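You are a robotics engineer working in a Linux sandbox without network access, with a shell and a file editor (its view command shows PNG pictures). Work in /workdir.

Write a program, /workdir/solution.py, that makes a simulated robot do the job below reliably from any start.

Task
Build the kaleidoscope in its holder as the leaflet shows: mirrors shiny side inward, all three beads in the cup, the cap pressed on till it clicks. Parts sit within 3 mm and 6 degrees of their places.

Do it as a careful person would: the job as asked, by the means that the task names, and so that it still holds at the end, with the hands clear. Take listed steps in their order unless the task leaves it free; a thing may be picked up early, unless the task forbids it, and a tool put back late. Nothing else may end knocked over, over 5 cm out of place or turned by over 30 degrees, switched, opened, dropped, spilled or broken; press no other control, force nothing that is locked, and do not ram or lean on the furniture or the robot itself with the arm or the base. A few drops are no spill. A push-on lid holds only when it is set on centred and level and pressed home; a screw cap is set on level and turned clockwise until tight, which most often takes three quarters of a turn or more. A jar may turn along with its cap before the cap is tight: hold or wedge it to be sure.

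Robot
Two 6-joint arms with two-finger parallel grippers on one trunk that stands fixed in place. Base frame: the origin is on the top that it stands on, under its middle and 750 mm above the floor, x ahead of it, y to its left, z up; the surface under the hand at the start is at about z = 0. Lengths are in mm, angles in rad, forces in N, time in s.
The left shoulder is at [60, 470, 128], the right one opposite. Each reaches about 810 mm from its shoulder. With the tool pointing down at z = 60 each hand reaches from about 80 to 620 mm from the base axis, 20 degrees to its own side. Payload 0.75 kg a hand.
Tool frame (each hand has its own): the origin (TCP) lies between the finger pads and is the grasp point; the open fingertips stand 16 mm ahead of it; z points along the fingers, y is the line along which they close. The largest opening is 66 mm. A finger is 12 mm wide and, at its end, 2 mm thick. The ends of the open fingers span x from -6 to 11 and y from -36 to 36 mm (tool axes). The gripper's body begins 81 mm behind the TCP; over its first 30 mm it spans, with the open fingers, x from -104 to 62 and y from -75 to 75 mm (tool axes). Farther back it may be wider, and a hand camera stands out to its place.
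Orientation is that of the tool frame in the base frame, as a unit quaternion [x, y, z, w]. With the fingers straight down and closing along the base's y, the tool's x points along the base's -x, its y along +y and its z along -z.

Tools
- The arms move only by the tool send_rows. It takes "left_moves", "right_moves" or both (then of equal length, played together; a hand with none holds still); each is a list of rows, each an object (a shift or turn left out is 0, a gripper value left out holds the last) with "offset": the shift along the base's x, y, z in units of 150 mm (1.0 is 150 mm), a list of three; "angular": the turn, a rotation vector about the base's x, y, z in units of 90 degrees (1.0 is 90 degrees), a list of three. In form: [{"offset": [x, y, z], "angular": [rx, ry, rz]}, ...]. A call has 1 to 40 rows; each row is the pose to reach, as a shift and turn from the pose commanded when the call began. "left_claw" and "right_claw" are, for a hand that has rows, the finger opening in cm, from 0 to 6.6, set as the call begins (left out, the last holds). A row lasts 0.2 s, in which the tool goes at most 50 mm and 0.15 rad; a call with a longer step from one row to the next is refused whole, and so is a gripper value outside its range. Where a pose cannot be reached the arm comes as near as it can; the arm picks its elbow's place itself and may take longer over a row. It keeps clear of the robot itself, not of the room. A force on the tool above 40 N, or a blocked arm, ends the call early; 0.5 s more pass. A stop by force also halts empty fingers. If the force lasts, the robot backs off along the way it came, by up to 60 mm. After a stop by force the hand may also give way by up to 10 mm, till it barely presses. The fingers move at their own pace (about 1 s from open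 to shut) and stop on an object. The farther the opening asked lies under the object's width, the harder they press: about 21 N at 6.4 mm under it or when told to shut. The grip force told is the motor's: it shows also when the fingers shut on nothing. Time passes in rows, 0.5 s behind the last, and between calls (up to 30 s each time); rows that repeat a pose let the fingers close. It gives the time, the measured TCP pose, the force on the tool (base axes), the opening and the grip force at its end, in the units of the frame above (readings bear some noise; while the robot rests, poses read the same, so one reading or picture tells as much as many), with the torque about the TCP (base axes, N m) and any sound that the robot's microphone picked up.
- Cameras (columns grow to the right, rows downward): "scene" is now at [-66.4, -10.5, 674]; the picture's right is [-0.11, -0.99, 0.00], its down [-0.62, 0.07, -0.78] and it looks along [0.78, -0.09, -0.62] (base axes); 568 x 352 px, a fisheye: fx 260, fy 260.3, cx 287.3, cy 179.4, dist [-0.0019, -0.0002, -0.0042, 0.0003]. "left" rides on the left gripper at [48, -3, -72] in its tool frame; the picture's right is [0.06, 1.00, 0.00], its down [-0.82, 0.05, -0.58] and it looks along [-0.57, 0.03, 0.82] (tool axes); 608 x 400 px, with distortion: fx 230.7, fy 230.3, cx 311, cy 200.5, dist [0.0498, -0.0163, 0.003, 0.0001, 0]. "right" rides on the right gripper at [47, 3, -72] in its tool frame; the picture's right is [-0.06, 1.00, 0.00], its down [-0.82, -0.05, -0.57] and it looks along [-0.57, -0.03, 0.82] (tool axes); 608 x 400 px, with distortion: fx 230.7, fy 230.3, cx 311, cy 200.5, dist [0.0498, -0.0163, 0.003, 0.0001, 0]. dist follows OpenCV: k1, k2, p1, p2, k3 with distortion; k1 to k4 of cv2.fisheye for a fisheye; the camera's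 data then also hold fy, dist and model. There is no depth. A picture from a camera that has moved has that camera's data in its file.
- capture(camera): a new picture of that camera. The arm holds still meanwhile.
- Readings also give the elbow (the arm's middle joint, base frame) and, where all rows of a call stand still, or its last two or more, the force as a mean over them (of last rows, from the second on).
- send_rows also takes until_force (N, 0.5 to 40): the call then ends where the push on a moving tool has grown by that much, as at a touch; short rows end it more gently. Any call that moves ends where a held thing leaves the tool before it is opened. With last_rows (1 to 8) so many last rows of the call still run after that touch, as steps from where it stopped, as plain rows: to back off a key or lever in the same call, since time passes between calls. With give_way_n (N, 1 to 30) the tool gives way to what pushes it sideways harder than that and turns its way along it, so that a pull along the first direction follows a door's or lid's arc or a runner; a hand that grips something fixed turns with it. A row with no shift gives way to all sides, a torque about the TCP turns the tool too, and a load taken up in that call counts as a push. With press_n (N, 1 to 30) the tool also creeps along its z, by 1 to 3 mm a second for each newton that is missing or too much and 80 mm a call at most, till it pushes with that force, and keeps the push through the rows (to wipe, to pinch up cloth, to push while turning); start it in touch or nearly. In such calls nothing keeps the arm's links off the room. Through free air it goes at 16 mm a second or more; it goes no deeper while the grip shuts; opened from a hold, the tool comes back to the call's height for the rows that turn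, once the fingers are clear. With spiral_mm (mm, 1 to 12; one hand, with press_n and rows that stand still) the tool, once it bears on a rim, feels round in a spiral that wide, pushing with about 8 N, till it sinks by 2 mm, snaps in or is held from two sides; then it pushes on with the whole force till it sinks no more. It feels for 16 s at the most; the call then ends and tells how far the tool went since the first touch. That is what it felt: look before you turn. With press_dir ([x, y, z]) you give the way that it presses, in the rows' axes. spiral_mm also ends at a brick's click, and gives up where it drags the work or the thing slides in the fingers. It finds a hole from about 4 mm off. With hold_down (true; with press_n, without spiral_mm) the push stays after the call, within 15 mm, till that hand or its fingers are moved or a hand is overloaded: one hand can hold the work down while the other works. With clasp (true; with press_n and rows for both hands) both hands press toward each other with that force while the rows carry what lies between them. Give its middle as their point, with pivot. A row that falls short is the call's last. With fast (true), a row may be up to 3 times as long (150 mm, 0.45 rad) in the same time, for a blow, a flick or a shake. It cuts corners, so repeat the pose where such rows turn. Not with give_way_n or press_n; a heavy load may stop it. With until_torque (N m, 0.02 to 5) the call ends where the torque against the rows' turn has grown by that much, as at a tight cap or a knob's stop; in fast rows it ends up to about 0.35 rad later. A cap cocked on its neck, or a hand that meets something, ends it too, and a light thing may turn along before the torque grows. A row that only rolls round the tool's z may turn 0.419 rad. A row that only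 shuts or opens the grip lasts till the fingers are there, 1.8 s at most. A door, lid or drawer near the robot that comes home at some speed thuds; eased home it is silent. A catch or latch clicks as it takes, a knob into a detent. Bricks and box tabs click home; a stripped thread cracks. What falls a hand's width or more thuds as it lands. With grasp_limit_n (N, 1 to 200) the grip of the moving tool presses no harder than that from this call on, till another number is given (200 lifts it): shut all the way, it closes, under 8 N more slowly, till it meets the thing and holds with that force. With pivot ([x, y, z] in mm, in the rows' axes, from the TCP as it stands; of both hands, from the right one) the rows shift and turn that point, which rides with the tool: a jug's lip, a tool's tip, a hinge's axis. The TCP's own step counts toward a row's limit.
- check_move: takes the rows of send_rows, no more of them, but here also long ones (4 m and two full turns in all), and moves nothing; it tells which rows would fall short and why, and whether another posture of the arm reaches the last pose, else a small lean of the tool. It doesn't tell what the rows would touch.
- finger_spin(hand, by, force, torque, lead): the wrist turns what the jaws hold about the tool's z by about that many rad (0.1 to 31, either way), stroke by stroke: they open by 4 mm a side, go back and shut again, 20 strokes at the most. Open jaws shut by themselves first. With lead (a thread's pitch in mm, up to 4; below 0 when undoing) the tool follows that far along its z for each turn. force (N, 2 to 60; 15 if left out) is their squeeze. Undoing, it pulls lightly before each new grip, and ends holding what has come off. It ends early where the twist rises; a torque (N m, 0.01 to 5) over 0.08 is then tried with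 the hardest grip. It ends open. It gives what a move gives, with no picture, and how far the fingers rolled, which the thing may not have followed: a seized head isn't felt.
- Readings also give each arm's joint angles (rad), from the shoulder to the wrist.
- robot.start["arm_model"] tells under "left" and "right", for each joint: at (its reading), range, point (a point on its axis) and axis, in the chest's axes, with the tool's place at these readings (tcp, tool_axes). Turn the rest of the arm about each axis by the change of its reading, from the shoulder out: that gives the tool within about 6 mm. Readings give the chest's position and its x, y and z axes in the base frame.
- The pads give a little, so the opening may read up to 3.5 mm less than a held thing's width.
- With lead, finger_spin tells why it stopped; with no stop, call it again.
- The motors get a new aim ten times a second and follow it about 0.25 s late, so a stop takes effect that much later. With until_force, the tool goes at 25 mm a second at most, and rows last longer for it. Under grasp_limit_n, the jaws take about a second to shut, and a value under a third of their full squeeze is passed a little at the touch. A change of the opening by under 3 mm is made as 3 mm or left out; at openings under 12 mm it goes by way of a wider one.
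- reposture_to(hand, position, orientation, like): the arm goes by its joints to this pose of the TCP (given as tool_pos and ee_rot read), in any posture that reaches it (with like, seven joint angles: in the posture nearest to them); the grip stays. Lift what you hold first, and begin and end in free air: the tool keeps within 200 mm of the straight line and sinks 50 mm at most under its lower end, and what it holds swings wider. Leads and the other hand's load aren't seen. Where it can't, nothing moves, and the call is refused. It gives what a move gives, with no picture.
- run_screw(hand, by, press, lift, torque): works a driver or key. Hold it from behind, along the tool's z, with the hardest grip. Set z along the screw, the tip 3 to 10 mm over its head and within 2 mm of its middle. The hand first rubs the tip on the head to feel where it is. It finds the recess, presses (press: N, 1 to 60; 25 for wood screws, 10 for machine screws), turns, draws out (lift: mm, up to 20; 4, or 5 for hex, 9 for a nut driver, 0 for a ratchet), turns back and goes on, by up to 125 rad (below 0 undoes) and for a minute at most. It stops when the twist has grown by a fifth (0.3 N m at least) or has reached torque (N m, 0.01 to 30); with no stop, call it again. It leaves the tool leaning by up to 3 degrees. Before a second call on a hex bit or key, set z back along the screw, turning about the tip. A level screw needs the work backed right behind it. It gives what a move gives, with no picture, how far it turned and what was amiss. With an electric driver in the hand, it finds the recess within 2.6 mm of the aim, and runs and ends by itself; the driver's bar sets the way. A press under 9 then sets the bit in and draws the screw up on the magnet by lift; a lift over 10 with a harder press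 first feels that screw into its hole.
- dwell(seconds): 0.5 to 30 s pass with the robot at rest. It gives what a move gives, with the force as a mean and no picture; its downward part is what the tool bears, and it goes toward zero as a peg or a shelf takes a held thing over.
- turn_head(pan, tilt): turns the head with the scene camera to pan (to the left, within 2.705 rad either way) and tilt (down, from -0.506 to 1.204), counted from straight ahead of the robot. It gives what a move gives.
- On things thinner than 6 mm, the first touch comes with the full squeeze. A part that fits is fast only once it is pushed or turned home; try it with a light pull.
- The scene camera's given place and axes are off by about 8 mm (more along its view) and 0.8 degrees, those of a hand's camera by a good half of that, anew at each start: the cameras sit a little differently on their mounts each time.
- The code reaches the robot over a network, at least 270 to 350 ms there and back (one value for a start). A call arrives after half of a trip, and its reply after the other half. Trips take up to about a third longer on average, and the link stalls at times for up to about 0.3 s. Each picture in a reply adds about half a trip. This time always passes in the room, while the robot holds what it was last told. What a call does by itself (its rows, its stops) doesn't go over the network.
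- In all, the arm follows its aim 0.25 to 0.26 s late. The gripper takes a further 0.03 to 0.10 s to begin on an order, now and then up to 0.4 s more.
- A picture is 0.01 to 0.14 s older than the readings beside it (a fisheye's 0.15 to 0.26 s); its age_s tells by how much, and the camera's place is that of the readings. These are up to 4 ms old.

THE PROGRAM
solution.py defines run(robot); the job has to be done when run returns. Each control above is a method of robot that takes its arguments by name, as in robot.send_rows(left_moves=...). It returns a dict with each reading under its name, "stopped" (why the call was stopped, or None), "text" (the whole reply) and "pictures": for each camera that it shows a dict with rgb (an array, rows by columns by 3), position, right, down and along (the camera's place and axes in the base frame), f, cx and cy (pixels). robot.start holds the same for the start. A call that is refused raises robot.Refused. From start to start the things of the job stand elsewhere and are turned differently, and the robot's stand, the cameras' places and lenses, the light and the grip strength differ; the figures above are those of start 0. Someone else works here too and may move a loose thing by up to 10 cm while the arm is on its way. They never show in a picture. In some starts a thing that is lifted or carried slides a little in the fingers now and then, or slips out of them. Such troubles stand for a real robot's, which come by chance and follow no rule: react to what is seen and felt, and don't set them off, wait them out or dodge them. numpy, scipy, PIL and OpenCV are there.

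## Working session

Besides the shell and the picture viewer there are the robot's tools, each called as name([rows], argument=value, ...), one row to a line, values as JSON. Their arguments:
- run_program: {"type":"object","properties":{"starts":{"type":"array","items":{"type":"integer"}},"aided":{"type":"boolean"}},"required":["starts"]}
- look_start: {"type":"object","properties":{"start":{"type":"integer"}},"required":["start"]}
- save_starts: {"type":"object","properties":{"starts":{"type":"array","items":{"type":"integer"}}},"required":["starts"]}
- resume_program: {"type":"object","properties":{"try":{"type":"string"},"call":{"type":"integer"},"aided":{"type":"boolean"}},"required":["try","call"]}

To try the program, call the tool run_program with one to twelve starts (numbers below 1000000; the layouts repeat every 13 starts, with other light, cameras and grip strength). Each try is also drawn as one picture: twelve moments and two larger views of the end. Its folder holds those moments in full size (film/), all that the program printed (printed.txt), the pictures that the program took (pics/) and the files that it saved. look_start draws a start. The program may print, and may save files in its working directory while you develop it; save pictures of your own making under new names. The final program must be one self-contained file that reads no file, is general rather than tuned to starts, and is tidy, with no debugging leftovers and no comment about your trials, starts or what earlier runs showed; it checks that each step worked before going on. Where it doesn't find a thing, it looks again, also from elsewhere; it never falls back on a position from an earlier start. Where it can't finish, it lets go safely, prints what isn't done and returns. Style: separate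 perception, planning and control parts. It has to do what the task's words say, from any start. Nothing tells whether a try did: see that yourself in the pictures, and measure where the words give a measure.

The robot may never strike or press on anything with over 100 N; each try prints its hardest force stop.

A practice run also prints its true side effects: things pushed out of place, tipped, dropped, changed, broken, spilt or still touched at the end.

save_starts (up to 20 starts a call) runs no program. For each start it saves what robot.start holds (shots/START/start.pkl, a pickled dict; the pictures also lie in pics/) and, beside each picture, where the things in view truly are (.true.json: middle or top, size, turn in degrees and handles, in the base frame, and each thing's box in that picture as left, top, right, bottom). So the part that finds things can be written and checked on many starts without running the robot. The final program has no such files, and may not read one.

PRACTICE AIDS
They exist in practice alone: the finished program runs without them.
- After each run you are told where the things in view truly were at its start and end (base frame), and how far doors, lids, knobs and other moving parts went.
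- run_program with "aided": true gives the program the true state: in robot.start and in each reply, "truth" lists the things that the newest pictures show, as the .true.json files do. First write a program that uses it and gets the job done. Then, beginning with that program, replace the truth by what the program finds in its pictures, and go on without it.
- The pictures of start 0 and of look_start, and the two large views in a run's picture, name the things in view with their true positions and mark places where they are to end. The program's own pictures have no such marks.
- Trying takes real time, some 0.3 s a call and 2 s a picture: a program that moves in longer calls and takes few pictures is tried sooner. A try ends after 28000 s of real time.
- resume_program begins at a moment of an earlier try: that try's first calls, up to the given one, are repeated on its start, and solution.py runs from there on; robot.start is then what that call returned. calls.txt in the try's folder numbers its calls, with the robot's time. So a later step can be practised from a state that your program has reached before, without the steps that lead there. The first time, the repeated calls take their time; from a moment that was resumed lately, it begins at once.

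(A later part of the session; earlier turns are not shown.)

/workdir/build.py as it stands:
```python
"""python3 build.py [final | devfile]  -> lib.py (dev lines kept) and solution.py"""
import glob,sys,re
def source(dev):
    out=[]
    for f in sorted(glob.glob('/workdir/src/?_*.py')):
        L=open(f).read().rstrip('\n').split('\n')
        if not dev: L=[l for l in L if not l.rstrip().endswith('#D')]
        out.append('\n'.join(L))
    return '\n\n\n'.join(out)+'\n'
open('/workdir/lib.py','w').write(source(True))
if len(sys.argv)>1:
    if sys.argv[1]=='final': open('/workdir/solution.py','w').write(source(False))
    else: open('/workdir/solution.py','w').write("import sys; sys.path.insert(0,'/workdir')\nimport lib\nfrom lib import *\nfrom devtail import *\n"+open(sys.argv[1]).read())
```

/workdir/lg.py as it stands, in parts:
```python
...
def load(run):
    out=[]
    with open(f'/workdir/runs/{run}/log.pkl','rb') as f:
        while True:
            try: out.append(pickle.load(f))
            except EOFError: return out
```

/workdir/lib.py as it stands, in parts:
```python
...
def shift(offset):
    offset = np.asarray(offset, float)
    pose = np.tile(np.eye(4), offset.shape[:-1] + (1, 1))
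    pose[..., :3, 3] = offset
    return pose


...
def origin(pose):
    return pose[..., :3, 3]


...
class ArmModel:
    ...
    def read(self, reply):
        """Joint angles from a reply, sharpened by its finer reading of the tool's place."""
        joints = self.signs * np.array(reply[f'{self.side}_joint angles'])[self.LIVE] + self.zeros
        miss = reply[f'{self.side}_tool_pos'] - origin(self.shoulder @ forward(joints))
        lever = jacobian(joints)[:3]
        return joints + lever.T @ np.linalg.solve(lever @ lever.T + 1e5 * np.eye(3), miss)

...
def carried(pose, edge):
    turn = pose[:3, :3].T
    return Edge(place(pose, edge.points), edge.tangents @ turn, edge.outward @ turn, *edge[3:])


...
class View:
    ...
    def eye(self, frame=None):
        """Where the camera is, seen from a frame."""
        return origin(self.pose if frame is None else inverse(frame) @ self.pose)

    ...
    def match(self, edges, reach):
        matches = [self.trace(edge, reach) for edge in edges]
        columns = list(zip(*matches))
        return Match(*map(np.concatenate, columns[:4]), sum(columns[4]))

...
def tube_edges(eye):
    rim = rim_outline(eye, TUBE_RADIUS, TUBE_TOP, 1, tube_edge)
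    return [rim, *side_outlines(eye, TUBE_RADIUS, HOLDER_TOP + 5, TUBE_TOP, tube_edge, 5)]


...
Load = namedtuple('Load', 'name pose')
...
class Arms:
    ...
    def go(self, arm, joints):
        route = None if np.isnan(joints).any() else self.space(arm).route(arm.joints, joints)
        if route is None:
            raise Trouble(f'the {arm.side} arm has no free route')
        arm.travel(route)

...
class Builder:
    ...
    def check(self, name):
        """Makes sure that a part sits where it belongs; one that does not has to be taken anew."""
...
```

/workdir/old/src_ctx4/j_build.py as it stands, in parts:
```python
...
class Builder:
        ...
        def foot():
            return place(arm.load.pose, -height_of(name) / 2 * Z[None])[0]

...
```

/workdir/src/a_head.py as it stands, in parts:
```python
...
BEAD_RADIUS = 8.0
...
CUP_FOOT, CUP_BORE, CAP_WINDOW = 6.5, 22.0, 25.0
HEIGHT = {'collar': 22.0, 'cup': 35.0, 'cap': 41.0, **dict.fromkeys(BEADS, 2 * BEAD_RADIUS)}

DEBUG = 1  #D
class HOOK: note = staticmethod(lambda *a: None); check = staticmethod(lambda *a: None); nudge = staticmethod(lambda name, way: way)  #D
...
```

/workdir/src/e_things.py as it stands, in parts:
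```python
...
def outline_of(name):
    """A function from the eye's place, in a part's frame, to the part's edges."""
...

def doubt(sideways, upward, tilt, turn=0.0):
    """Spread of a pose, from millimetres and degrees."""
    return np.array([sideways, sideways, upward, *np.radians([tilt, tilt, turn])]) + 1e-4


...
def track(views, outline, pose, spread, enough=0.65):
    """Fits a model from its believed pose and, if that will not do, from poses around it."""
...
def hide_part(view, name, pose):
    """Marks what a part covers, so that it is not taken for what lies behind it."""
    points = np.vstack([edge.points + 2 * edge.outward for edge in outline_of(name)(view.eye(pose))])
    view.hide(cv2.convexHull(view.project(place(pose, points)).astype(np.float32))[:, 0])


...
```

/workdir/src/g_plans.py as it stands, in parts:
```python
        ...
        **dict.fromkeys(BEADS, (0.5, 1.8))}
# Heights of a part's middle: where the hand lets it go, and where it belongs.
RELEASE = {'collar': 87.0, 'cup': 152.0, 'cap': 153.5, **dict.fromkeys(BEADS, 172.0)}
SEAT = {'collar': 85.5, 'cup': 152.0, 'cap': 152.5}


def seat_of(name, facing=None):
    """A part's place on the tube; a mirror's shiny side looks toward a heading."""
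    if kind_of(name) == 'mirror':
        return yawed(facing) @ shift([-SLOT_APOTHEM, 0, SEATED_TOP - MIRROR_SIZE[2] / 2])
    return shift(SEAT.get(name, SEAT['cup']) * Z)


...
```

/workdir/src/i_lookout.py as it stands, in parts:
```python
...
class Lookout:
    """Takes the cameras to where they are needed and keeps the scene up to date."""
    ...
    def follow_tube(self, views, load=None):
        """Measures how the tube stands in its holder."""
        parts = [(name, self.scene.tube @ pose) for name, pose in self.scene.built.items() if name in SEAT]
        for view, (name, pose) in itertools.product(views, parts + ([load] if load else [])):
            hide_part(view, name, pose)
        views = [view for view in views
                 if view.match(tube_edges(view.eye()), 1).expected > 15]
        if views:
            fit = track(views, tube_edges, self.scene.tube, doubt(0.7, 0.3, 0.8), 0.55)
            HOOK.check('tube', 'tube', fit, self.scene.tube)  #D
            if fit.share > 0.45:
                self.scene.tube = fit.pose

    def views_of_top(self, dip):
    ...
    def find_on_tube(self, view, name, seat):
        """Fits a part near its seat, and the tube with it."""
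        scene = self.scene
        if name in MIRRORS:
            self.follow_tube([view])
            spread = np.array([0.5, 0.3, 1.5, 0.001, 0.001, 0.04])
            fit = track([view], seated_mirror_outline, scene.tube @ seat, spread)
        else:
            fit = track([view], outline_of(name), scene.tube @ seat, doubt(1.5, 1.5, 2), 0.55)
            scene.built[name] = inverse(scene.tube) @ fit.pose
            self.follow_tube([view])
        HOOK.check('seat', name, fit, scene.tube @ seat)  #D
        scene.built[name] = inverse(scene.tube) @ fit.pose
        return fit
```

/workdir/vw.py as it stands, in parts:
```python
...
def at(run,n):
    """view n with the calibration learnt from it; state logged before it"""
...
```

```bash
cd /workdir && grep -n "cup" runs/022_start81/dev.txt | grep -v "search\|mount" | sed 's/  */ /g' | cut -c1-130 | head -100
```

```text
9: note cup #35 share 0.79 at [ 26.9 140.3 27.3] tilt 0.2 ERR [-0.1 0.3 0.3] t0
94:[226 427s] take cup left score 6.2 az -8 lean 44
95: confirm cup #231 share 0.53 at [ 27.4 140.5 26.9] tilt 0.2 ERR [ 0.4 0.5 -0.1] t0
97: confirm cup #236 share 0.44 at [ 28.6 140.3 26.6] tilt 0.3 ERR [ 1.6 0.3 -0.4] t0
98: note cup #236 share 0.23 at [145.1 177.7 25.9] tilt 0.0 ERR [118.1 37.7 -1.1] t0
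99:Trouble: the cup is no longer where it was.
102: note cup #243 share 0.10 at [ 31.3 226.8 26.6] tilt 0.3 ERR [ 4.3 86.8 -0.4] t0
104: note cup #249 share 0.06 at [-63.8 81.6 26.5] tilt 0.0 ERR [-90.8 -58.4 -0.5] t0
106: note cup #253 share 0.13 at [196.5 50.9 27. ] tilt 0.4 ERR [169.5 -89.1 0. ] t0
108: note cup #257 share 0.11 at [-218.3 199.9 17.2] tilt 0.2 ERR [-245.3 59.9 -9.8] t0
110: note cup #261 share 0.48 at [-94.4 -4. 27.9] tilt 0.4 ERR [-121.4 -144. 0.9] t0
112: note cup #265 share 0.08 at [ 60.8 248.8 26.3] tilt 0.2 ERR [ 33.8 108.8 -0.7] t0
114: note cup #271 share 0.10 at [162.4 -1.4 26.9] tilt 0.1 ERR [ 135.4 -141.4 -0.1] t0
116: note cup #276 share 0.09 at [ 82.9 260.4 26.4] tilt 0.2 ERR [ 55.9 120.4 -0.6] t0
118: note cup #281 share 0.40 at [-97.6 -0.5 28. ] tilt 0.5 ERR [-124.6 -140.5 1. ] t0
120: note cup #286 share 0.14 at [-222.7 291.9 17.4] tilt 0.4 ERR [-249.7 151.9 -9.6] t0
122: note cup #291 share 0.46 at [-94.9 0.1 27.8] tilt 0.4 ERR [-121.9 -139.9 0.8] t0
124: note cup #296 share 0.12 at [262.2 394.4 17.3] tilt 0.2 ERR [235.2 254.4 -9.7] t0
126: note cup #301 share 0.19 at [ 5.6 -159. 26.8] tilt 0.0 ERR [ -21.4 -299. -0.2] t0
128: note cup #305 share 0.05 at [ -65.7 -347.7 26.4] tilt 0.0 ERR [ -92.7 -487.7 -0.6] t0
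130: note cup #309 share 0.18 at [ -24.6 -219.2 26.1] tilt 0.1 ERR [ -51.6 -359.2 -0.9] t0
132: note cup #314 share 0.17 at [ 268.5 -267.4 17.6] tilt 0.0 ERR [ 241.5 -407.4 -9.4] t0
134: note cup #318 share 0.16 at [ 83.8 -405.9 24.8] tilt 18.2 ERR [ 56.8 -545.9 -2.2] t0
136: note cup #322 share 0.00
138: note cup #327 share 0.19 at [ 264.3 -406.9 18. ] tilt 0.1 ERR [ 237.3 -546.9 -9. ] t0
139:Trouble: the cup is nowhere to be seen.
142: note cup #332 share 0.78 at [ 26.6 140.3 26.3] tilt 0.0 ERR [-0.4 0.3 -0.7] t0
143:[332 672s] take cup left score 6.2 az -8 lean 44
144: confirm cup #336 share 0.57 at [ 28. 140.4 26.7] tilt 0.1 ERR [ 1. 0.4 -0.3] t0
146: confirm cup #342 share 0.44 at [ 28.8 140.2 26.3] tilt 0.3 ERR [ 1.8 0.2 -0.7] t0
147: note cup #342 share 0.13 at [ 55.9 113.4 26. ] tilt 0.4 ERR [ 28.9 -26.6 -1. ] t0
148:Trouble: the cup is no longer where it was.
151: note cup #349 share 0.07 at [ 45. 236. 26.7] tilt 0.2 ERR [18. 96. -0.3] t0
153: note cup #354 share 0.16 at [213.8 172.4 26.4] tilt 0.3 ERR [186.8 32.4 -0.6] t0
155: note cup #358 share 0.25 at [-97.9 -3.9 27.4] tilt 0.7 ERR [-124.9 -143.9 0.4] t0
157: note cup #362 share 0.00
159: note cup #366 share 0.46 at [-94.3 -3.8 27.8] tilt 0.4 ERR [-121.3 -143.8 0.8] t0
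161: note cup #370 share 0.13 at [269.7 216.1 17.7] tilt 0.1 ERR [242.7 76.1 -9.3] t0
163: note cup #374 share 0.18 at [254.7 107.3 22.1] tilt 12.4 ERR [227.7 -32.7 -4.9] t0
165: note cup #378 share 0.08 at [199.5 279.8 26.8] tilt 0.1 ERR [172.5 139.8 -0.2] t0
167: note cup #383 share 0.17 at [199.1 18.7 26.6] tilt 0.2 ERR [ 172.1 -121.3 -0.4] t0
169: note cup #388 share 0.18 at [-218.4 292.7 17.3] tilt 0.2 ERR [-245.4 152.7 -9.7] t0
171: note cup #393 share 0.47 at [-94.8 0.2 27.8] tilt 0.4 ERR [-121.8 -139.8 0.8] t0
173: note cup #398 share 0.08 at [193.4 364.7 26.5] tilt 0.0 ERR [166.4 224.7 -0.5] t0
175: note cup #403 share 0.11 at [190.4 -6.5 26.4] tilt 0.2 ERR [ 163.4 -146.5 -0.6] t0
177: note cup #408 share 0.18 at [ -24.8 -217.6 26.8] tilt 0.1 ERR [ -51.8 -357.6 -0.2] t0
179: note cup #413 share 0.23 at [ -31.6 -273.1 27.3] tilt 0.1 ERR [ -58.6 -413.1 0.3] t0
181: note cup #417 share 0.15 at [ 7.6 -283.2 26.4] tilt 0.1 ERR [ -19.4 -423.2 -0.6] t0
183: note cup #421 share 0.08 at [ 174. -298. 26.5] tilt 0.2 ERR [ 147. -438. -0.5] t0
185: note cup #425 share 0.12 at [ -11.3 -335.7 26.7] tilt 0.1 ERR [ -38.3 -475.7 -0.3] t0
187: note cup #429 share 0.18 at [ 269.1 -219.5 17.6] tilt 0.1 ERR [ 242.1 -359.5 -9.4] t0
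188:Trouble: the cup is nowhere to be seen.
191: note cup #435 share 0.80 at [ 26.9 140.2 26.2] tilt 0.0 ERR [-0.1 0.2 -0.8] t0
192:[435 898s] take cup left score 6.2 az -8 lean 44
193: confirm cup #440 share 0.56 at [ 28.1 140.3 26.3] tilt 0.1 ERR [ 1.1 0.3 -0.7] t0
195: confirm cup #445 share 0.44 at [ 28.6 140.3 26.3] tilt 0.4 ERR [ 1.6 0.3 -0.7] t0
196: note cup #445 share 0.16 at [146. 177.2 26.5] tilt 0.2 ERR [119. 37.2 -0.5] t0
197:Trouble: the cup is no longer where it was.
200: note cup #451 share 0.13 at [204.6 112.6 26.5] tilt 0.3 ERR [177.6 -27.4 -0.5] t0
202: note cup #455 share 0.10 at [-16. 344.2 26.7] tilt 0.1 ERR [-43. 204.2 -0.3] t0
204: note cup #459 share 0.13 at [196.8 48.1 27.1] tilt 0.2 ERR [169.8 -91.9 0.1] t0
206: note cup #463 share 0.13 at [-224.1 286.2 17.6] tilt 0.0 ERR [-251.1 146.2 -9.4] t0
208: note cup #467 share 0.46 at [-94.7 -4. 27.8] tilt 0.4 ERR [-121.7 -144. 0.8] t0
210: note cup #471 share 0.11 at [ 37.8 185.6 26.8] tilt 0.1 ERR [10.8 45.6 -0.2] t0
212: note cup #475 share 0.16 at [255.1 108.2 22.1] tilt 11.8 ERR [228.1 -31.8 -4.9] t0
214: note cup #480 share 0.05 at [ 60.6 262.9 26.3] tilt 0.1 ERR [ 33.6 122.9 -0.7] t0
216: note cup #485 share 0.41 at [-97.4 -0.9 28.1] tilt 0.5 ERR [-124.4 -140.9 1.1] t0
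218: note cup #490 share 0.17 at [-219.6 291.7 17.7] tilt 0.1 ERR [-246.6 151.7 -9.3] t0
220: note cup #495 share 0.47 at [-94.9 0.1 27.8] tilt 0.4 ERR [-121.9 -139.9 0.8] t0
222: note cup #500 share 0.11 at [265.7 438.7 18.4] tilt 0.4 ERR [238.7 298.7 -8.6] t0
224: note cup #505 share 0.20 at [ 5.9 -159.5 26.9] tilt 0.1 ERR [ -21.1 -299.5 -0.1] t0
226: note cup #509 share 0.10 at [ -65.3 -346.5 26.6] tilt 0.1 ERR [ -92.3 -486.5 -0.4] t0
228: note cup #513 share 0.14 at [ -27. -269.5 26.9] tilt 0.0 ERR [ -54. -409.5 -0.1] t0
230: note cup #518 share 0.20 at [ 8.9 -281.8 26.1] tilt 0.1 ERR [ -18.1 -421.8 -0.9] t0
232: note cup #522 share 0.00
234: note cup #526 share 0.10 at [ -10. -334.1 26.6] tilt 0.2 ERR [ -37. -474.1 -0.4] t0
236: note cup #530 share 0.19 at [ 268.9 -218.3 17.4] tilt 0.1 ERR [ 241.9 -358.3 -9.6] t0
237:Trouble: the cup is nowhere to be seen.
240: note cup #536 share 0.82 at [ 26.8 140.4 26. ] tilt 0.0 ERR [-0.2 0.4 -1. ] t0
241:[536 1122s] take cup left score 6.2 az -8 lean 44
242: confirm cup #541 share 0.59 at [ 28.3 140.3 26.4] tilt 0.2 ERR [ 1.3 0.3 -0.6] t0
244: confirm cup #545 share 0.44 at [ 28.7 140.3 26.2] tilt 0.4 ERR [ 1.7 0.3 -0.8] t0
245: note cup #545 share 0.15 at [ 55.6 111.5 26.1] tilt 0.3 ERR [ 28.6 -28.5 -0.9] t0
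246:Trouble: the cup is no longer where it was.
249: note cup #551 share 0.11 at [171.6 38.4 26.6] tilt 0.0 ERR [ 144.6 -101.6 -0.4] t0
251: note cup #555 share 0.07 at [199.7 174.2 26.7] tilt 0.1 ERR [172.7 34.2 -0.3] t0
253: note cup #559 share 0.32 at [-97.4 -3.9 27.1] tilt 0.3 ERR [-124.4 -143.9 0.1] t0
255: note cup #564 share 0.13 at [-219.9 285.8 17. ] tilt 0.1 ERR [-246.9 145.8 -10. ] t0
257: note cup #568 share 0.53 at [-94.2 -3.6 27.9] tilt 0.4 ERR [-121.2 -143.6 0.9] t0
259: note cup #572 share 0.08 at [190.5 47.4 26.4] tilt 0.0 ERR [163.5 -92.6 -0.6] t0
261: note cup #578 share 0.16 at [254. 108.3 22.1] tilt 12.2 ERR [227. -31.7 -4.9] t0
263: note cup #583 share 0.06 at [ 60.1 261.8 26.5] tilt 0.0 ERR [ 33.1 121.8 -0.5] t0
265: note cup #588 share 0.29 at [-97.9 -1.3 27.7] tilt 0.6 ERR [-124.9 -141.3 0.7] t0
267: note cup #593 share 0.17 at [-219.3 292. 17.7] tilt 0.0 ERR [-246.3 152. -9.3] t0
269: note cup #598 share 0.47 at [-94.9 -0. 27.8] tilt 0.4 ERR [-121.9 -140. 0.8] t0
271: note cup #603 share 0.11 at [245.5 416. 17.8] tilt 0.1 ERR [218.5 276. -9.2] t0
273: note cup #608 share 0.10 at [215.8 -57.6 26.4] tilt 0.3 ERR [ 188.8 -197.6 -0.6] t0
275: note cup #612 share 0.08 at [ -1.3 -261.2 26.5] tilt 0.2 ERR [ -28.3 -401.2 -0.5] t0
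277: note cup #616 share 0.22 at [ -32.7 -272.2 26.9] tilt 0.0 ERR [ -59.7 -412.2 -0.1] t0
279: note cup #620 share 0.18 at [ 264.8 -238.6 17.9] tilt 0.1 ERR [ 237.8 -378.6 -9.1] t0
```

```bash
cd /workdir && python3 - <<'E'
import glob,re,numpy as np,collections
G=collections.defaultdict(list);B=collections.defaultdict(list)
for f in sorted(glob.glob('runs/0[12]*/dev.txt')):
    if f<'runs/016': continue
    for l in open(f):
        m=re.match(r'\s+(held|confirm|seat|tube) (.*?) #(\d+) share ([\d.]+)(?: at \[(.*?)\] tilt ([\d.]+))?(?: moved \[(.*?)\])?(?: ERR \[(.*?)\] t(-?\d+))?',l)
        if not m or not m[8]: continue
        e=np.linalg.norm(np.array(m[8].split(),float)[:2]); k=(m[1],m[2].split()[-1])
        (G if e<4 else B)[k].append((float(m[4]),round(e,1)))
for k in sorted(G):
    s=np.sort([x[0] for x in G[k]]); e=np.array([x[1] for x in G[k]])
    print(k,len(s),'low',s[:5],'med',np.median(s),'err rms %.1f'%np.sqrt((e**2).mean()),'BAD',sorted(B[k])[-6:])
E
sed -n '/^def tube_edges/,/^$/p' src/*.py; grep -c "tube tube" runs/022_start7*/dev.txt; for d in runs/022_start*; do awk '/watch cap/{c=1} /down cap/{c=0} c && /tube tube/{n++} END{printf "%d ", n}' $d/dev.txt; done
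```

```text
('confirm', 'bead') 208 low [0.79 0.79 0.79 0.83 0.83] med 1.0 err rms 1.0 BAD [(0.0, np.float64(56.5)), (0.0, np.float64(88.8))]
('confirm', 'cap') 68 low [0.63 0.78 0.8  0.82 0.91] med 0.97 err rms 0.7 BAD []
('confirm', 'collar') 68 low [0.66 0.66 0.72 0.72 0.74] med 0.975 err rms 0.8 BAD [(0.05, np.float64(56.4)), (0.07, np.float64(44.8)), (0.09, np.float64(24.2))]
('confirm', 'cup') 77 low [0.44 0.44 0.44 0.44 0.48] med 0.8 err rms 0.8 BAD [(0.08, np.float64(72.7))]
('confirm', 'mirror') 204 low [0.   0.64 0.64 0.65 0.65] med 0.97 err rms 1.1 BAD []
('held', 'bead') 200 low [0.4 0.5 0.5 0.5 0.5] med 0.75 err rms 2.0 BAD [(0.5, np.float64(4.0)), (0.5, np.float64(4.4)), (0.65, np.float64(4.5)), (0.7, np.float64(4.1))]
('held', 'cap') 112 low [0.4  0.41 0.41 0.44 0.46] med 0.86 err rms 0.9 BAD []
('held', 'collar') 69 low [0.6  0.63 0.63 0.67 0.71] med 0.89 err rms 1.0 BAD []
('held', 'cup') 104 low [0.3  0.33 0.33 0.34 0.35] med 0.56 err rms 1.1 BAD []
('held', 'mirror') 324 low [0.   0.   0.5  0.53 0.57] med 0.9 err rms 1.1 BAD [(0.68, np.float64(5.1)), (0.69, np.float64(4.8)), (0.73, np.float64(5.3)), (0.85, np.float64(6.0)), (0.87, np.float64(6.7)), (0.98, np.float64(5.2))]
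('seat', 'bead') 174 low [0.55 0.71 0.75 0.79 0.8 ] med 1.0 err rms 0.8 BAD []
('seat', 'cap') 84 low [0.75 0.86 0.91 0.92 0.92] med 0.98 err rms 0.8 BAD []
('seat', 'collar') 34 low [0.53 0.53 0.54 0.55 0.55] med 0.585 err rms 0.7 BAD []
('seat', 'cup') 34 low [0.58 0.59 0.6  0.65 0.66] med 0.755 err rms 0.8 BAD []
('seat', 'mirror') 102 low [0.6  0.75 0.8  0.83 0.88] med 1.0 err rms 0.7 BAD []
('tube', 'tube') 343 low [0.6  0.6  0.65 0.69 0.7 ] med 0.89 err rms 0.7 BAD []
def tube_edges(eye):
    rim = rim_outline(eye, TUBE_RADIUS, TUBE_TOP, 1, tube_edge)
    return [rim, *side_outlines(eye, TUBE_RADIUS, HOLDER_TOP + 5, TUBE_TOP, tube_edge, 5)]

runs/022_start70/dev.txt:10
runs/022_start71/dev.txt:10
runs/022_start72/dev.txt:11
runs/022_start73/dev.txt:9
runs/022_start74/dev.txt:10
runs/022_start75/dev.txt:9
runs/022_start76/dev.txt:10
runs/022_start77/dev.txt:10
runs/022_start78/dev.txt:9
runs/022_start79/dev.txt:8
0 0 0 0 0 0 0 0 0 0 0 0 
```

```bash
cd /workdir && cat src/c_views.py
```

```text
# ======================================================================================
# Perception: pictures and edges
# ======================================================================================
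# Colours are logarithms of red, green and blue relative to the grey board. An edge test
# rates, from 0 to 1, the pair of colours found inside and outside of a model's edge.

Shot = namedtuple('Shot', 'picture opening')
Edge = namedtuple('Edge', 'points tangents outward test thin', defaults=[False])
Match = namedtuple('Match', 'points pixels normals misses expected')


def warmth(colour):
    return colour[..., 0] - colour[..., 2]


def redness(colour):
    return colour[..., 0] - colour[..., 1]


def greenness(colour):
    return colour[..., 1] - np.maximum(colour[..., 0], (colour[..., 0] + colour[..., 2]) / 2)


def yellowness(colour):
    return np.minimum(colour[..., 0], colour[..., 1]) - colour[..., 2]


def blueness(colour):
    return colour[..., 2] - (colour[..., 0] + colour[..., 1]) / 2


def lightness(colour):
    return colour.max(-1)


def lit(colour):
    return ramp(lightness(colour), -1.1, -0.75)


def greyish(colour):
    return lit(colour) * ramp(np.ptp(colour, axis=-1), 0.42, 0.27)


def warm_on_board(inner, outer):
    return ramp(warmth(inner) - warmth(outer), 0.03, 0.13) * greyish(outer) * lit(inner)


def board_on_table(inner, outer):
    brighter = ramp(outer[..., 0] - inner[..., 0], -0.25, -0.05)
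    return warm_on_board(outer, inner) * ramp(redness(outer), 0.6, 0.4) * brighter


def wood_on_board(inner, outer):
    return warm_on_board(inner, outer) * ramp(redness(inner), 0.7, 0.5)


def tube_edge(inner, outer):
    return ramp(blueness(inner), 0.2, 0.4) * ramp(blueness(outer), 0.25, 0.15) * lit(outer)


def finger_edge(inner, outer):
    return ramp(lightness(outer) - lightness(inner), 0.4, 0.7) * ramp(lightness(inner), -0.5, -0.8)


def straight_edge(start, end, outward, test, step):
    start, end = np.asarray(start, float), np.asarray(end, float)
    count = max(2, int(np.linalg.norm(end - start) / step))
    points = start + (np.arange(count)[:, None] + 0.5) / count * (end - start)
    return Edge(points, np.tile(unit(end - start), (count, 1)), np.tile(outward, (count, 1)), test)


def rectangle_edges(xs, ys, z, test, step):
    sides = [straight_edge([x, ys[0], z], [x, ys[1], z], way * X, test, step)
             for x, way in zip(xs, (-1, 1))]
    return sides + [straight_edge([xs[0], y, z], [xs[1], y, z], way * Y, test, step)
                    for y, way in zip(ys, (-1, 1))]


def circle_edge(radius, z, test, count=48, inward=False):
    angles = np.arange(count) * 2 * np.pi / count
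    radial = np.column_stack([np.cos(angles), np.sin(angles), 0 * angles])
    return Edge(radius * radial + z * Z, np.cross(Z, radial), -radial if inward else radial, test)


def part_of(edge, keep):
    return Edge(edge.points[keep], edge.tangents[keep], edge.outward[keep], *edge[3:])


def carried(pose, edge):
    turn = pose[:3, :3].T
    return Edge(place(pose, edge.points), edge.tangents @ turn, edge.outward @ turn, *edge[3:])


def facing(edge, eye):
    return ((eye - edge.points) * edge.outward).sum(1) > 0


def rim_outline(eye, radius, z, way, test, count=48):
    """The part of a cylinder's top (way 1) or bottom (way -1) rim that bounds its image."""
    rim = circle_edge(radius, z, test, count)
    keep = facing(rim, eye) != (way * (eye[2] - z) > 0)
    return part_of(rim._replace(outward=rim.outward + way * Z), keep)


def side_outlines(eye, radius, low, high, test, step=4.0):
    """The two straight lines that bound a cylinder's image."""
    distance = np.hypot(eye[0], eye[1])
    if distance < 1.2 * radius:
        return []
    angles = np.arctan2(eye[1], eye[0]) + np.array([1, -1]) * np.arccos(radius / distance)
    ways = np.column_stack([np.cos(angles), np.sin(angles), 0 * angles])
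    return [straight_edge(radius * way + low * Z, radius * way + high * Z, way, test, step)
            for way in ways]


def cylinder_outline(eye, radius, low, high, test, count=48):
    return [rim_outline(eye, radius, high, 1, test, count),
            rim_outline(eye, radius, low, -1, test, count),
            *side_outlines(eye, radius, low, high, test)]


class View:
    """A picture together with the pose and the lens of its camera."""

    def __init__(self, picture, pose, lens=(0.0, 0.0, 0.0)):
        self.rgb = picture['rgb'].astype(np.float32)
        self.fisheye = picture['model'] == 'fisheye'
        self.distortion = np.array(picture['dist'], float)
        self.focal = np.array([picture['f'], picture['fy']])
        self.centre = np.array([picture['cx'], picture['cy']])
        self.pose, self.lens = pose, np.array(lens, float)
        self.grey = np.median(self.rgb[::4, ::4].reshape(-1, 3), 0) + 1
        self.hidden = np.zeros(self.rgb.shape[:2], np.uint8)

    def eye(self, frame=None):
        """Where the camera is, seen from a frame."""
        return origin(self.pose if frame is None else inverse(frame) @ self.pose)

    def project(self, points):
        local = (points - origin(self.pose)) @ self.pose[:3, :3]
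        flat = local[..., :2] / np.maximum(local[..., 2:], 1e-3)
        square = (flat ** 2).sum(-1, keepdims=True) + 1e-12
        if self.fisheye:
            angle = np.arctan(np.sqrt(square))
            stretch = np.polyval([*self.distortion[::-1], 1], angle ** 2)
            bent = flat * angle * stretch / np.sqrt(square)
        else:
            k1, k2, p1, p2 = self.distortion[:4]
            square = np.minimum(square, 3)
            bent = (flat * (1 + k1 * square + k2 * square ** 2 + 2 * (flat @ [[p2], [p1]]))
                    + square * [p2, p1])
        return bent * self.focal * (1 + self.lens[0]) + self.centre + self.lens[1:]

    def sees(self, points, border=4):
        local = unit((points - origin(self.pose)) @ self.pose[:3, :3])
        pixels = self.project(points)
        size = np.array(self.rgb.shape[1::-1])
        within = ((pixels > border) & (pixels < size - 1 - border)).all(-1)
        within &= local[..., 2] > (0.3 if self.fisheye else 0.51)
        return within & (self.sample(pixels, self.hidden) == 0)

    def hide(self, pixels):
        cv2.fillPoly(self.hidden, [np.clip(pixels, -9999, 9999).astype(np.int32)], 255)

    def sample(self, pixels, image=None):
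        """Values of the picture, or of an image of its size, at pixels of any shape."""
        image = self.rgb if image is None else image
        flat = np.clip(pixels.reshape(-1, 2), -9, 9999).astype(np.float32)
        padded = np.pad(flat, ((0, -len(flat) % 512 + 512), (0, 0))).reshape(-1, 512, 2)
        values = cv2.remap(image, padded, None, cv2.INTER_LINEAR, borderMode=cv2.BORDER_REPLICATE)
        values = values.reshape(-1, *image.shape[2:])[:len(flat)]
        return values.reshape(pixels.shape[:-1] + image.shape[2:])

    def colour(self, rgb):
        """Relative colours, with the tint restored that the camera washes out of highlights."""
        colour = np.log(rgb / self.grey + 0.03)
        washed = 1.5 * ramp(rgb.max(-1, keepdims=True), 210, 250)
        return colour + washed * (colour - colour.max(-1, keepdims=True))

    def colour_at(self, points):
        return self.colour(self.sample(self.project(points)))

    def balance(self):
        """Takes the board, where it is not in the sun, for grey; says whether any of it shows."""
        x, y = grid(np.linspace(BOARD_X[0] + 10, BOARD_X[1] - 10, 40),
                    np.linspace(BOARD_Y[0] + 10, BOARD_Y[1] - 10, 90))
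        points = np.column_stack([x, y, np.full(len(x), BOARD_TOP)])
        rgb = self.sample(self.project(points[self.sees(points)])) + 1
        colour = np.log(rgb)
        bright = lightness(colour) > np.percentile(np.log(self.rgb.max(2) + 1), 90) - 1.1
        plain = bright & (np.ptp(colour, axis=1) < 0.5) & (greenness(colour) < 0.15)
        if plain.sum() < 15:
            return False
        plain &= np.abs(warmth(colour) - np.percentile(warmth(colour[plain]), 25)) < 0.08
        if plain.any():
            self.grey = np.median(rgb[plain], 0)
        return bool(plain.any())

    def trace(self, edge, reach):
        """Looks for a model's edge up to reach pixels to either side of where it should be."""
        edge = part_of(edge, self.sees(edge.points))
        pixels = self.project(edge.points)
        along = unit(self.project(edge.points + 0.1 * edge.tangents) - pixels)
        normals = along[:, ::-1] * [1, -1]
        outward = self.project(edge.points + 0.1 * edge.outward) - pixels
        normals *= np.sign((outward * normals).sum(1, keepdims=True))
        steps = np.arange(-reach - 3, reach + 3.01, 0.5)
        across = pixels[:, None] + steps[:, None] * normals[:, None]
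        rgb = np.mean([self.sample(across + side * along[:, None]) for side in (-1, 0, 1)], 0)
        colour = self.colour(rgb)
        slope = np.linalg.norm((rgb[:, 4:] - rgb[:, :-4]) / self.grey, axis=2)[:, 2:-2]
        before, here, after = slope[:, :-2], slope[:, 1:-1], slope[:, 2:]
        rating = edge.test(colour[:, :-10], colour[:, 10:])
        if edge.thin:
            rating = np.maximum(rating, edge.test(colour[:, 3:-7], colour[:, 10:]))
        offsets = steps[5:-5]
        score = ((here >= before) & (here > after)) * np.minimum(here, 0.3) * rating
        score *= np.exp(-0.5 * (offsets / (reach + 1)) ** 2)
        best = np.arange(len(pixels)), score.argmax(1)
        curve = np.minimum(before[best] - 2 * here[best] + after[best], -1e-6)
        misses = offsets[best[1]] + 0.25 * (before[best] - after[best]) / curve
        found = (score[best] > 0.025) & (rating[best] > 0.25)
        return Match(edge.points[found], pixels[found], normals[found], misses[found], len(pixels))

    def match(self, edges, reach):
        matches = [self.trace(edge, reach) for edge in edges]
        columns = list(zip(*matches))
        return Match(*map(np.concatenate, columns[:4]), sum(columns[4]))

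    def share(self, edges):
        """The share of a model's edges that shows where it should."""
        match = self.match(edges, 2)
        return (np.abs(match.misses) < 1).sum() / (match.expected + 1)

    def sensitivity(self, match, frame):
        """How far matched points move across their edges as a frame carries them (n x 6)."""
        moved = self.project(match.points[:, None] + 0.01 * frame[:3, :3].T) - match.pixels[:, None]
        slopes = (moved * match.normals[:, None]).sum(2) / 0.01
        return np.hstack([slopes, np.cross(place(inverse(frame), match.points), slopes)])


def robust_step(slopes, misses, prior, current, noise):
    """The change of the unknowns that explains most misses, and what the misses tell of them."""
    step = np.zeros(len(current))
    for scale in noise * np.array([3, 2, 1, 1]):
        weights = 1 / (scale ** 2 + (misses - slopes @ step) ** 2)
        information = slopes.T @ (slopes * weights[:, None])
        step = np.linalg.solve(information + prior, slopes.T @ (weights * misses) - prior @ current)
    return step, information


def narrowing(reach):
    """Search ranges in pixels for the rounds of a fit."""
    reaches = [2, 2]
    while reaches[0] < reach:
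        reaches.insert(0, int(np.ceil(reaches[0] * 1.6)))
    return reaches
```

```bash
cd /workdir && python3 - <<'E'
import glob,re,numpy as np
for f in sorted(glob.glob('runs/0[12]*/dev.txt')):
    if f<'runs/016': continue
    for l in open(f):
        m=re.match(r'\s+(held) (.*?) #(\d+) share ([\d.]+)(?: at \[(.*?)\] tilt ([\d.]+))?(?: moved \[(.*?)\])?(?: ERR \[(.*?)\] t(-?\d+))?',l)
        if not m: continue
        mv=np.array(m[7].split(),float)
        if np.linalg.norm(mv[:3])>3.2 or np.linalg.norm(mv[3:])>2.5 or float(m[4])<0.25: print(f.split('/')[1],re.sub(' +',' ',l.strip())[5:140])
E
grep -B3 -A3 "confirm .*mirror.*share 0.00" runs/0*/dev.txt | cut -c1-170
```

```text
017_start35 second mirror #60 share 0.83 at [-10.2 -8.3 212.5] tilt 0.5 moved [-0.5 3. -1.4 -0.2 -0.3 0. ] ERR [-1.2 -0.3 0.5] t0
017_start35 cup #279 share 0.34 at [-12.7 358.2 68. ] tilt 3.4 moved [-0.3 -0.5 1.4 0.2 -3.3 -0. ] ERR [-0.7 0.2 2. ] t3
017_start35 cup #282 share 0.53 at [ 1.4 -0.4 173.3] tilt 3.5 moved [-0.8 0.5 1. 1.1 -3.6 0. ] ERR [0.4 0.6 1.3] t2
017_start37 collar #242 share 0.60 at [ 61.9 -102.7 60.4] tilt 2.8 moved [ 1.4 1.2 0.1 -2. 1.6 0. ] ERR [ 0.9 0.3 -0.6] t1
017_start37 cap #475 share 0.91 at [ -0.9 3.8 203.7] tilt 6.6 moved [-0.2 1.1 0.3 -5.2 2.1 -0. ] ERR [-0.9 0.8 0.7] t6
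017_start38 second mirror #53 share 0.00 at [ -10.1 -232.4 109.1] tilt 1.5 moved [-0. 0. -0. 0. -0. -0.] ERR [-0.1 -1.4 0.1] t1
017_start38 second mirror #55 share 0.00 at [ -5.1 -10.7 214.5] tilt 0.5 moved [ 0. 0. 0. -0. -0. -0.] ERR [ 0.9 -0.7 0.5] t1
017_start38 first mirror #112 share 0.88 at [-11.9 7.4 207.3] tilt 6.3 moved [-1.2 -0.9 -3.9 0.3 0.4 0. ] ERR [-0.9 0.4 1.3] t6
017_start41 second mirror #187 share 0.88 at [ 11.3 1.5 208.6] tilt 1.1 moved [-0.1 -2.7 -2.7 -1.1 -0.2 0. ] ERR [0.3 0.5 1.6] t1
017_start41 collar #438 share 0.85 at [ 101.6 -251.8 59.4] tilt 3.4 moved [ 0.5 0.3 -0.3 1.6 2.5 0. ] ERR [ 0.6 -0.8 -0.6] t0
017_start41 cap #655 share 0.87 at [ 1.7 -0.2 202.7] tilt 2.5 moved [ 0. 0.5 -0.5 0.1 -2.7 -0. ] ERR [-0.3 0.8 0.7] t2
020_start46 collar #192 share 0.77 at [ 49.2 -258.3 59.6] tilt 3.3 moved [0.4 0.6 0.1 1.5 2.9 0. ] ERR [ 1.2 -0.3 -0.4] t0
020_start48 first mirror #108 share 0.90 at [-10.4 6.5 216.2] tilt 4.2 moved [-0.6 -2.2 2.3 0.3 -0.4 -0. ] ERR [-0.4 -1.5 -0.8] t4
020_start50 first mirror #100 share 0.73 at [ -11.9 -165.7 104.3] tilt 2.4 moved [-0.2 5.7 -3. -2. -0.1 -0. ] ERR [ 0.1 5.3 -2.7] t1
020_start50 first mirror #106 share 0.88 at [-10.6 7. 211.9] tilt 1.9 moved [-0.5 -5.7 0.7 1.8 -0.7 -0. ] ERR [-0.6 0. 0.9] t2
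020_start50 third mirror #148 share 0.69 at [ -9.8 -288.4 108.2] tilt 2.4 moved [ 1.1 3.1 1. 2.2 -0.3 0. ] ERR [0.2 1.6 1.2] t1
020_start54 cup #249 share 0.33 at [ 5. -5.7 173.3] tilt 0.7 moved [ 1.8 5.6 1.1 0.6 -1.1 0. ] ERR [0. 1.3 1.3] t0
022_start72 second mirror #152 share 0.68 at [ 12.1 -3.1 214.5] tilt 2.1 moved [-1.4 3.6 -0.6 2.3 0.1 0. ] ERR [ 0.1 -5.1 -0.5] t1
022_start72 second mirror #156 share 0.88 at [ 13.1 1. 216.2] tilt 1.1 moved [-1. -4. 1.8 -1.5 0.4 0. ] ERR [ 1.1 -0. 0.2] t1
022_start72 second mirror #174 share 0.69 at [ 10.1 -2.8 215.7] tilt 3.5 moved [ 1.4 3.9 2.5 -3.4 -0.3 0. ] ERR [ 0.1 -4.8 3.7] t0
022_start72 second mirror #178 share 0.77 at [ 10. 1.6 215.1] tilt 1.4 moved [ 0.1 -4.4 -0.9 3.3 -1.3 0. ] ERR [0. 0.6 4.1] t0
022_start73 collar #207 share 0.95 at [ 1.5 3.8 164.1] tilt 0.4 moved [-1.1 3.2 -1.7 -0.6 0.2 0. ] ERR [-0.5 -1.2 0.1] t0
022_start73 yellow bead #325 share 0.83 at [ -2. 9.6 186.1] tilt 0.3 moved [-1.2 0.6 -4.2 0. 0. 0. ] ERR [0. 0.6 0.1] t26
022_start74 third mirror #154 share 0.80 at [ 11.4 0.9 209.3] tilt 0.9 moved [-0.5 -2.8 -1.9 -0.6 0. 0. ] ERR [ 0.4 -0.1 1.3] t1
022_start77 second mirror #54 share 0.89 at [ -5.5 -9.7 210.2] tilt 0.6 moved [ 0.3 0.2 -3.6 0.4 -0.2 0. ] ERR [0.5 0.3 0.2] t0
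022_start77 first mirror #103 share 0.85 at [ -9.7 -164. 105.5] tilt 2.9 moved [ 1.1 6.5 -1.8 -2.2 0.6 -0. ] ERR [ 0.3 6. -2.5] t1
022_start77 first mirror #109 share 0.78 at [-14.4 7.9 212.3] tilt 6.3 moved [-2.1 -6.2 -0.3 2.2 -1.2 0. ] ERR [0.6 0.9 0.3] t6
022_start78 cap #386 share 0.88 at [ -0.3 4.7 205.2] tilt 0.4 moved [-3.3 -0.2 0.4 -0.3 -0.1 -0. ] ERR [-0.3 0.7 0.2] t1
022_start81 cup #668 share 0.59 at [ 0.9 0.7 172.3] tilt 0.5 moved [-1.6 1.4 3. 0.1 0.2 0. ] ERR [0.9 0.7 0.3] t1
runs/017_start38/dev.txt-[36 109s] take second mirror right score 6.7 az 0 lean 41
runs/017_start38/dev.txt-   confirm second mirror #40 share 1.00 at [ -10.7 -230.7   67.3] tilt 1.3 ERR [ 0.3 -0.7  0.3] t1
runs/017_start38/dev.txt-    settle 0 [ 0.5 -0.4  0.5 -0.2 -0.  -0.2]
runs/017_start38/dev.txt:   confirm second mirror #43 share 0.00 at [ -10.7 -230.7   67.3] tilt 1.3 ERR [ 0.3 -0.7  0.3] t1
runs/017_start38/dev.txt-    settle 0 [ 0.6  0.5  0.7  0.3 -0.1 -0.2]
runs/017_start38/dev.txt-    width 28.9
runs/017_start38/dev.txt-   held second mirror #53 share 0.00 at [ -10.1 -232.4  109.1] tilt 1.5 moved [-0.  0. -0.  0. -0. -0.] ERR [-0.1 -1.4  0.1] t1
```

```bash
cd /workdir && python3 - <<'E'
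def sub(p,a,b):
    s=open(p).read(); assert s.count(a)==1,(p,a,s.count(a)); open(p,'w').write(s.replace(a,b))
sub('src/e_things.py','''def doubt(sideways,''','''def tube_and_cup_edges(eye):
    """The sides of the tube, and the cup that stands on it without its foot."""
    seat = shift(SEAT['cup'] * Z)
    cup = outline_of('cup')(eye - origin(seat))[:-1]
    return [*tube_edges(eye)[1:], *(carried(seat, edge) for edge in cup)]


def doubt(sideways,''')
sub('src/g_plans.py','''# Heights of a part's middle: where the hand lets it go, and where it belongs.
''','''# Height of a part's middle where the hand lets it go.
''')
sub('src/g_plans.py',"""SEAT = {'collar': 85.5, 'cup': 152.0, 'cap': 152.5}\n""","")
sub('src/a_head.py',"""2 * BEAD_RADIUS)}
""","""2 * BEAD_RADIUS)}
SEAT = {'collar': 85.5, 'cup': 152.0, 'cap': 152.5}  # heights of the middles on the tube
""")
sub('src/i_lookout.py','''        parts = [(name, self.scene.tube @ pose) for name, pose in self.scene.built.items() if name in SEAT]
        for view, (name, pose) in itertools.product(views, parts + ([load] if load else [])):
            hide_part(view, name, pose)
        views = [view for view in views
                 if view.match(tube_edges(view.eye()), 1).expected > 15]
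        if views:
            fit = track(views, tube_edges, self.scene.tube, doubt(0.7, 0.3, 0.8), 0.55)
            HOOK.check('tube', 'tube', fit, self.scene.tube)  #D
            if fit.share > 0.45:
                self.scene.tube = fit.pose
''','''        scene = self.scene
        covers = [(name, scene.tube @ scene.built[name]) for name in ('collar', 'cap')
                  if name in scene.built]
        for view, (name, pose) in itertools.product(views, covers + ([load] if load else [])):
            hide_part(view, name, pose)
        outline = tube_and_cup_edges if 'cup' in scene.built else tube_edges
        views = [view for view in views if view.match(outline(view.eye()), 1).expected > 15]
        if views:
            fit = track(views, outline, scene.tube, doubt(0.7, 0.3, 0.8), 0.5)
            HOOK.check('tube', 'tube', fit, scene.tube)  #D
            if fit.share > 0.4:
                scene.tube = fit.pose
''')
E
python3 build.py && cat > t15.py <<'E'
from vw import *
import glob,sys,re
res=[]
for d in sorted(glob.glob('runs/02[02]_*')):
    run=d.split('/')[1]; L=load(run)
    tags=[(l[1],l[4]) for l in L if l[0]=='capture' and l[4] and l[4].split()[0] in('hover','watch') and 'cap' in l[4]]
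    out=[]
    for n,tag in tags[:4]:
        v,loads,scene,truth=at(run,n)
        if tag.startswith('watch'): scene.tube=last
        lo=Lookout.__new__(Lookout); lo.scene=scene
        (name,pose),=loads.values()
        pose=track([v],outline_of(name),pose,doubt(1,1.5,1),0.6).pose
        got=[]; HOOK.check=lambda w,nm,fit,*a: got.append(fit.share)
        old=at(run,n)[2].tube
        lo.follow_tube([v],Load(name,pose)); last=scene.tube
        T={t['name']:t['centre'] for t in truth}
        if 'bead cup' not in T or 'end cap' not in T: continue
        rel=(T['end cap']-T['bead cup'])[:2]
        e=lambda tube:(origin(pose)-origin(tube@seat_of('cup')))[:2]-rel
        out.append('%s %s %s>%s'%(tag[0],'%.2f'%got[0] if got else '----',e(old),e(scene.tube)))
        if tag[0]=='w': res.append([*e(old),*e(scene.tube)])
    print(run[-2:],' | '.join(out))
print(np.sqrt((np.array(res)**2).mean(0)).round(2).tolist())
E
python3 t15.py
```

```text
46 h 0.80 [-0.4 -0.5]>[ 0.4 -0.7] | w 0.61 [0.3 0.9]>[ 0.6 -0.2]
47 h ---- [ 0.5 -1.1]>[ 0.5 -1.1] | w 0.64 [0.7 0. ]>[ 0.8 -0.1]
48 h ---- [-0.9 -0.5]>[-0.9 -0.5] | w 0.65 [-1.   0.4]>[-0.5  0.6]
49 h ---- [-0.8 -0. ]>[-0.8 -0. ] | w 0.67 [-0.3  0.6]>[-0.7  0. ]
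50 h ---- [-0.2 -0.4]>[-0.2 -0.4] | w 0.46 [0.8 0.8]>[ 0.4 -0.1]
51 h ---- [-0.  -2.8]>[-0.  -2.8] | w 0.63 [ 0.3 -1.3]>[-0.  -1.7]
52 h ---- [-0.1  0.5]>[-0.1  0.5] | w 0.67 [0.3 0.4]>[ 0.  -0.7]
53 h ---- [0.8 0.4]>[0.8 0.4] | w 0.53 [ 1.7 -0.4]>[ 0.6 -0.5]
54 h ---- [-0.7 -2.4]>[-0.7 -2.4] | w 0.50 [ 0.9 -1.7]>[ 0.1 -1.5]
55 h ---- [-1.1  1. ]>[-1.1  1. ] | w 0.68 [-0.9  0.8]>[-0.7 -1. ]
56 h ---- [-0.8  1.3]>[-0.8  1.3] | w 0.58 [-0.2  2.1]>[0.1 1.1]
57 h ---- [-1.1 -0.1]>[-1.1 -0.1] | w 0.59 [ 0.3 -0.3]>[-0.3 -1.3]
68 h ---- [-0.7 -1.3]>[-0.7 -1.3] | w 0.60 [-0.8 -2.1]>[-1.3 -0.5] | h ---- [ 0.2 -2.7]>[ 0.2 -2.7] | w 0.60 [-0.9 -2.8]>[-1.6 -1.4]
70 h ---- [-0.5 -0.5]>[-0.5 -0.5] | w 0.60 [0.4 0.1]>[ 0.3 -0.5]
71 h ---- [-1.   0.1]>[-1.   0.1] | w 0.56 [-0.7 -0.6]>[-1.  -1.3]
72 h 0.96 [0.8 0.3]>[ 0.1 -0.2] | w 0.57 [1.7 0.3]>[-0.2 -0.7]
73 h ---- [-1.  -0.7]>[-1.  -0.7] | w 0.65 [-0.7  0.4]>[-0.1 -0.3]
74 h ---- [-0.7 -0.3]>[-0.7 -0.3] | w 0.66 [-0.2 -0.2]>[ 0.  -0.5]
75 h ---- [-1.6  0.4]>[-1.6  0.4] | w 0.67 [-0.9 -1.1]>[-0.8 -1.9]
76 h ---- [-1.5 -0.7]>[-1.5 -0.7] | w 0.59 [-0.8  0.7]>[-0.1  1.4]
77 h ---- [-1.2 -0.3]>[-1.2 -0.3] | w 0.70 [-0.1  0.5]>[0.2 0.5]
78 h ---- [0.2 0.3]>[0.2 0.3] | w 0.57 [1.2 1.2]>[0.8 0.8]
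79 h ---- [ 0.3 -0.3]>[ 0.3 -0.3] | w 0.64 [0.4 0.4]>[-0.3 -0.3]
81 h ---- [ 0.1 -0.1]>[ 0.1 -0.1] | w 0.67 [-0.4 -0.8]>[-0.2 -1.6]
[0.79, 1.08, 0.63, 0.97]
```

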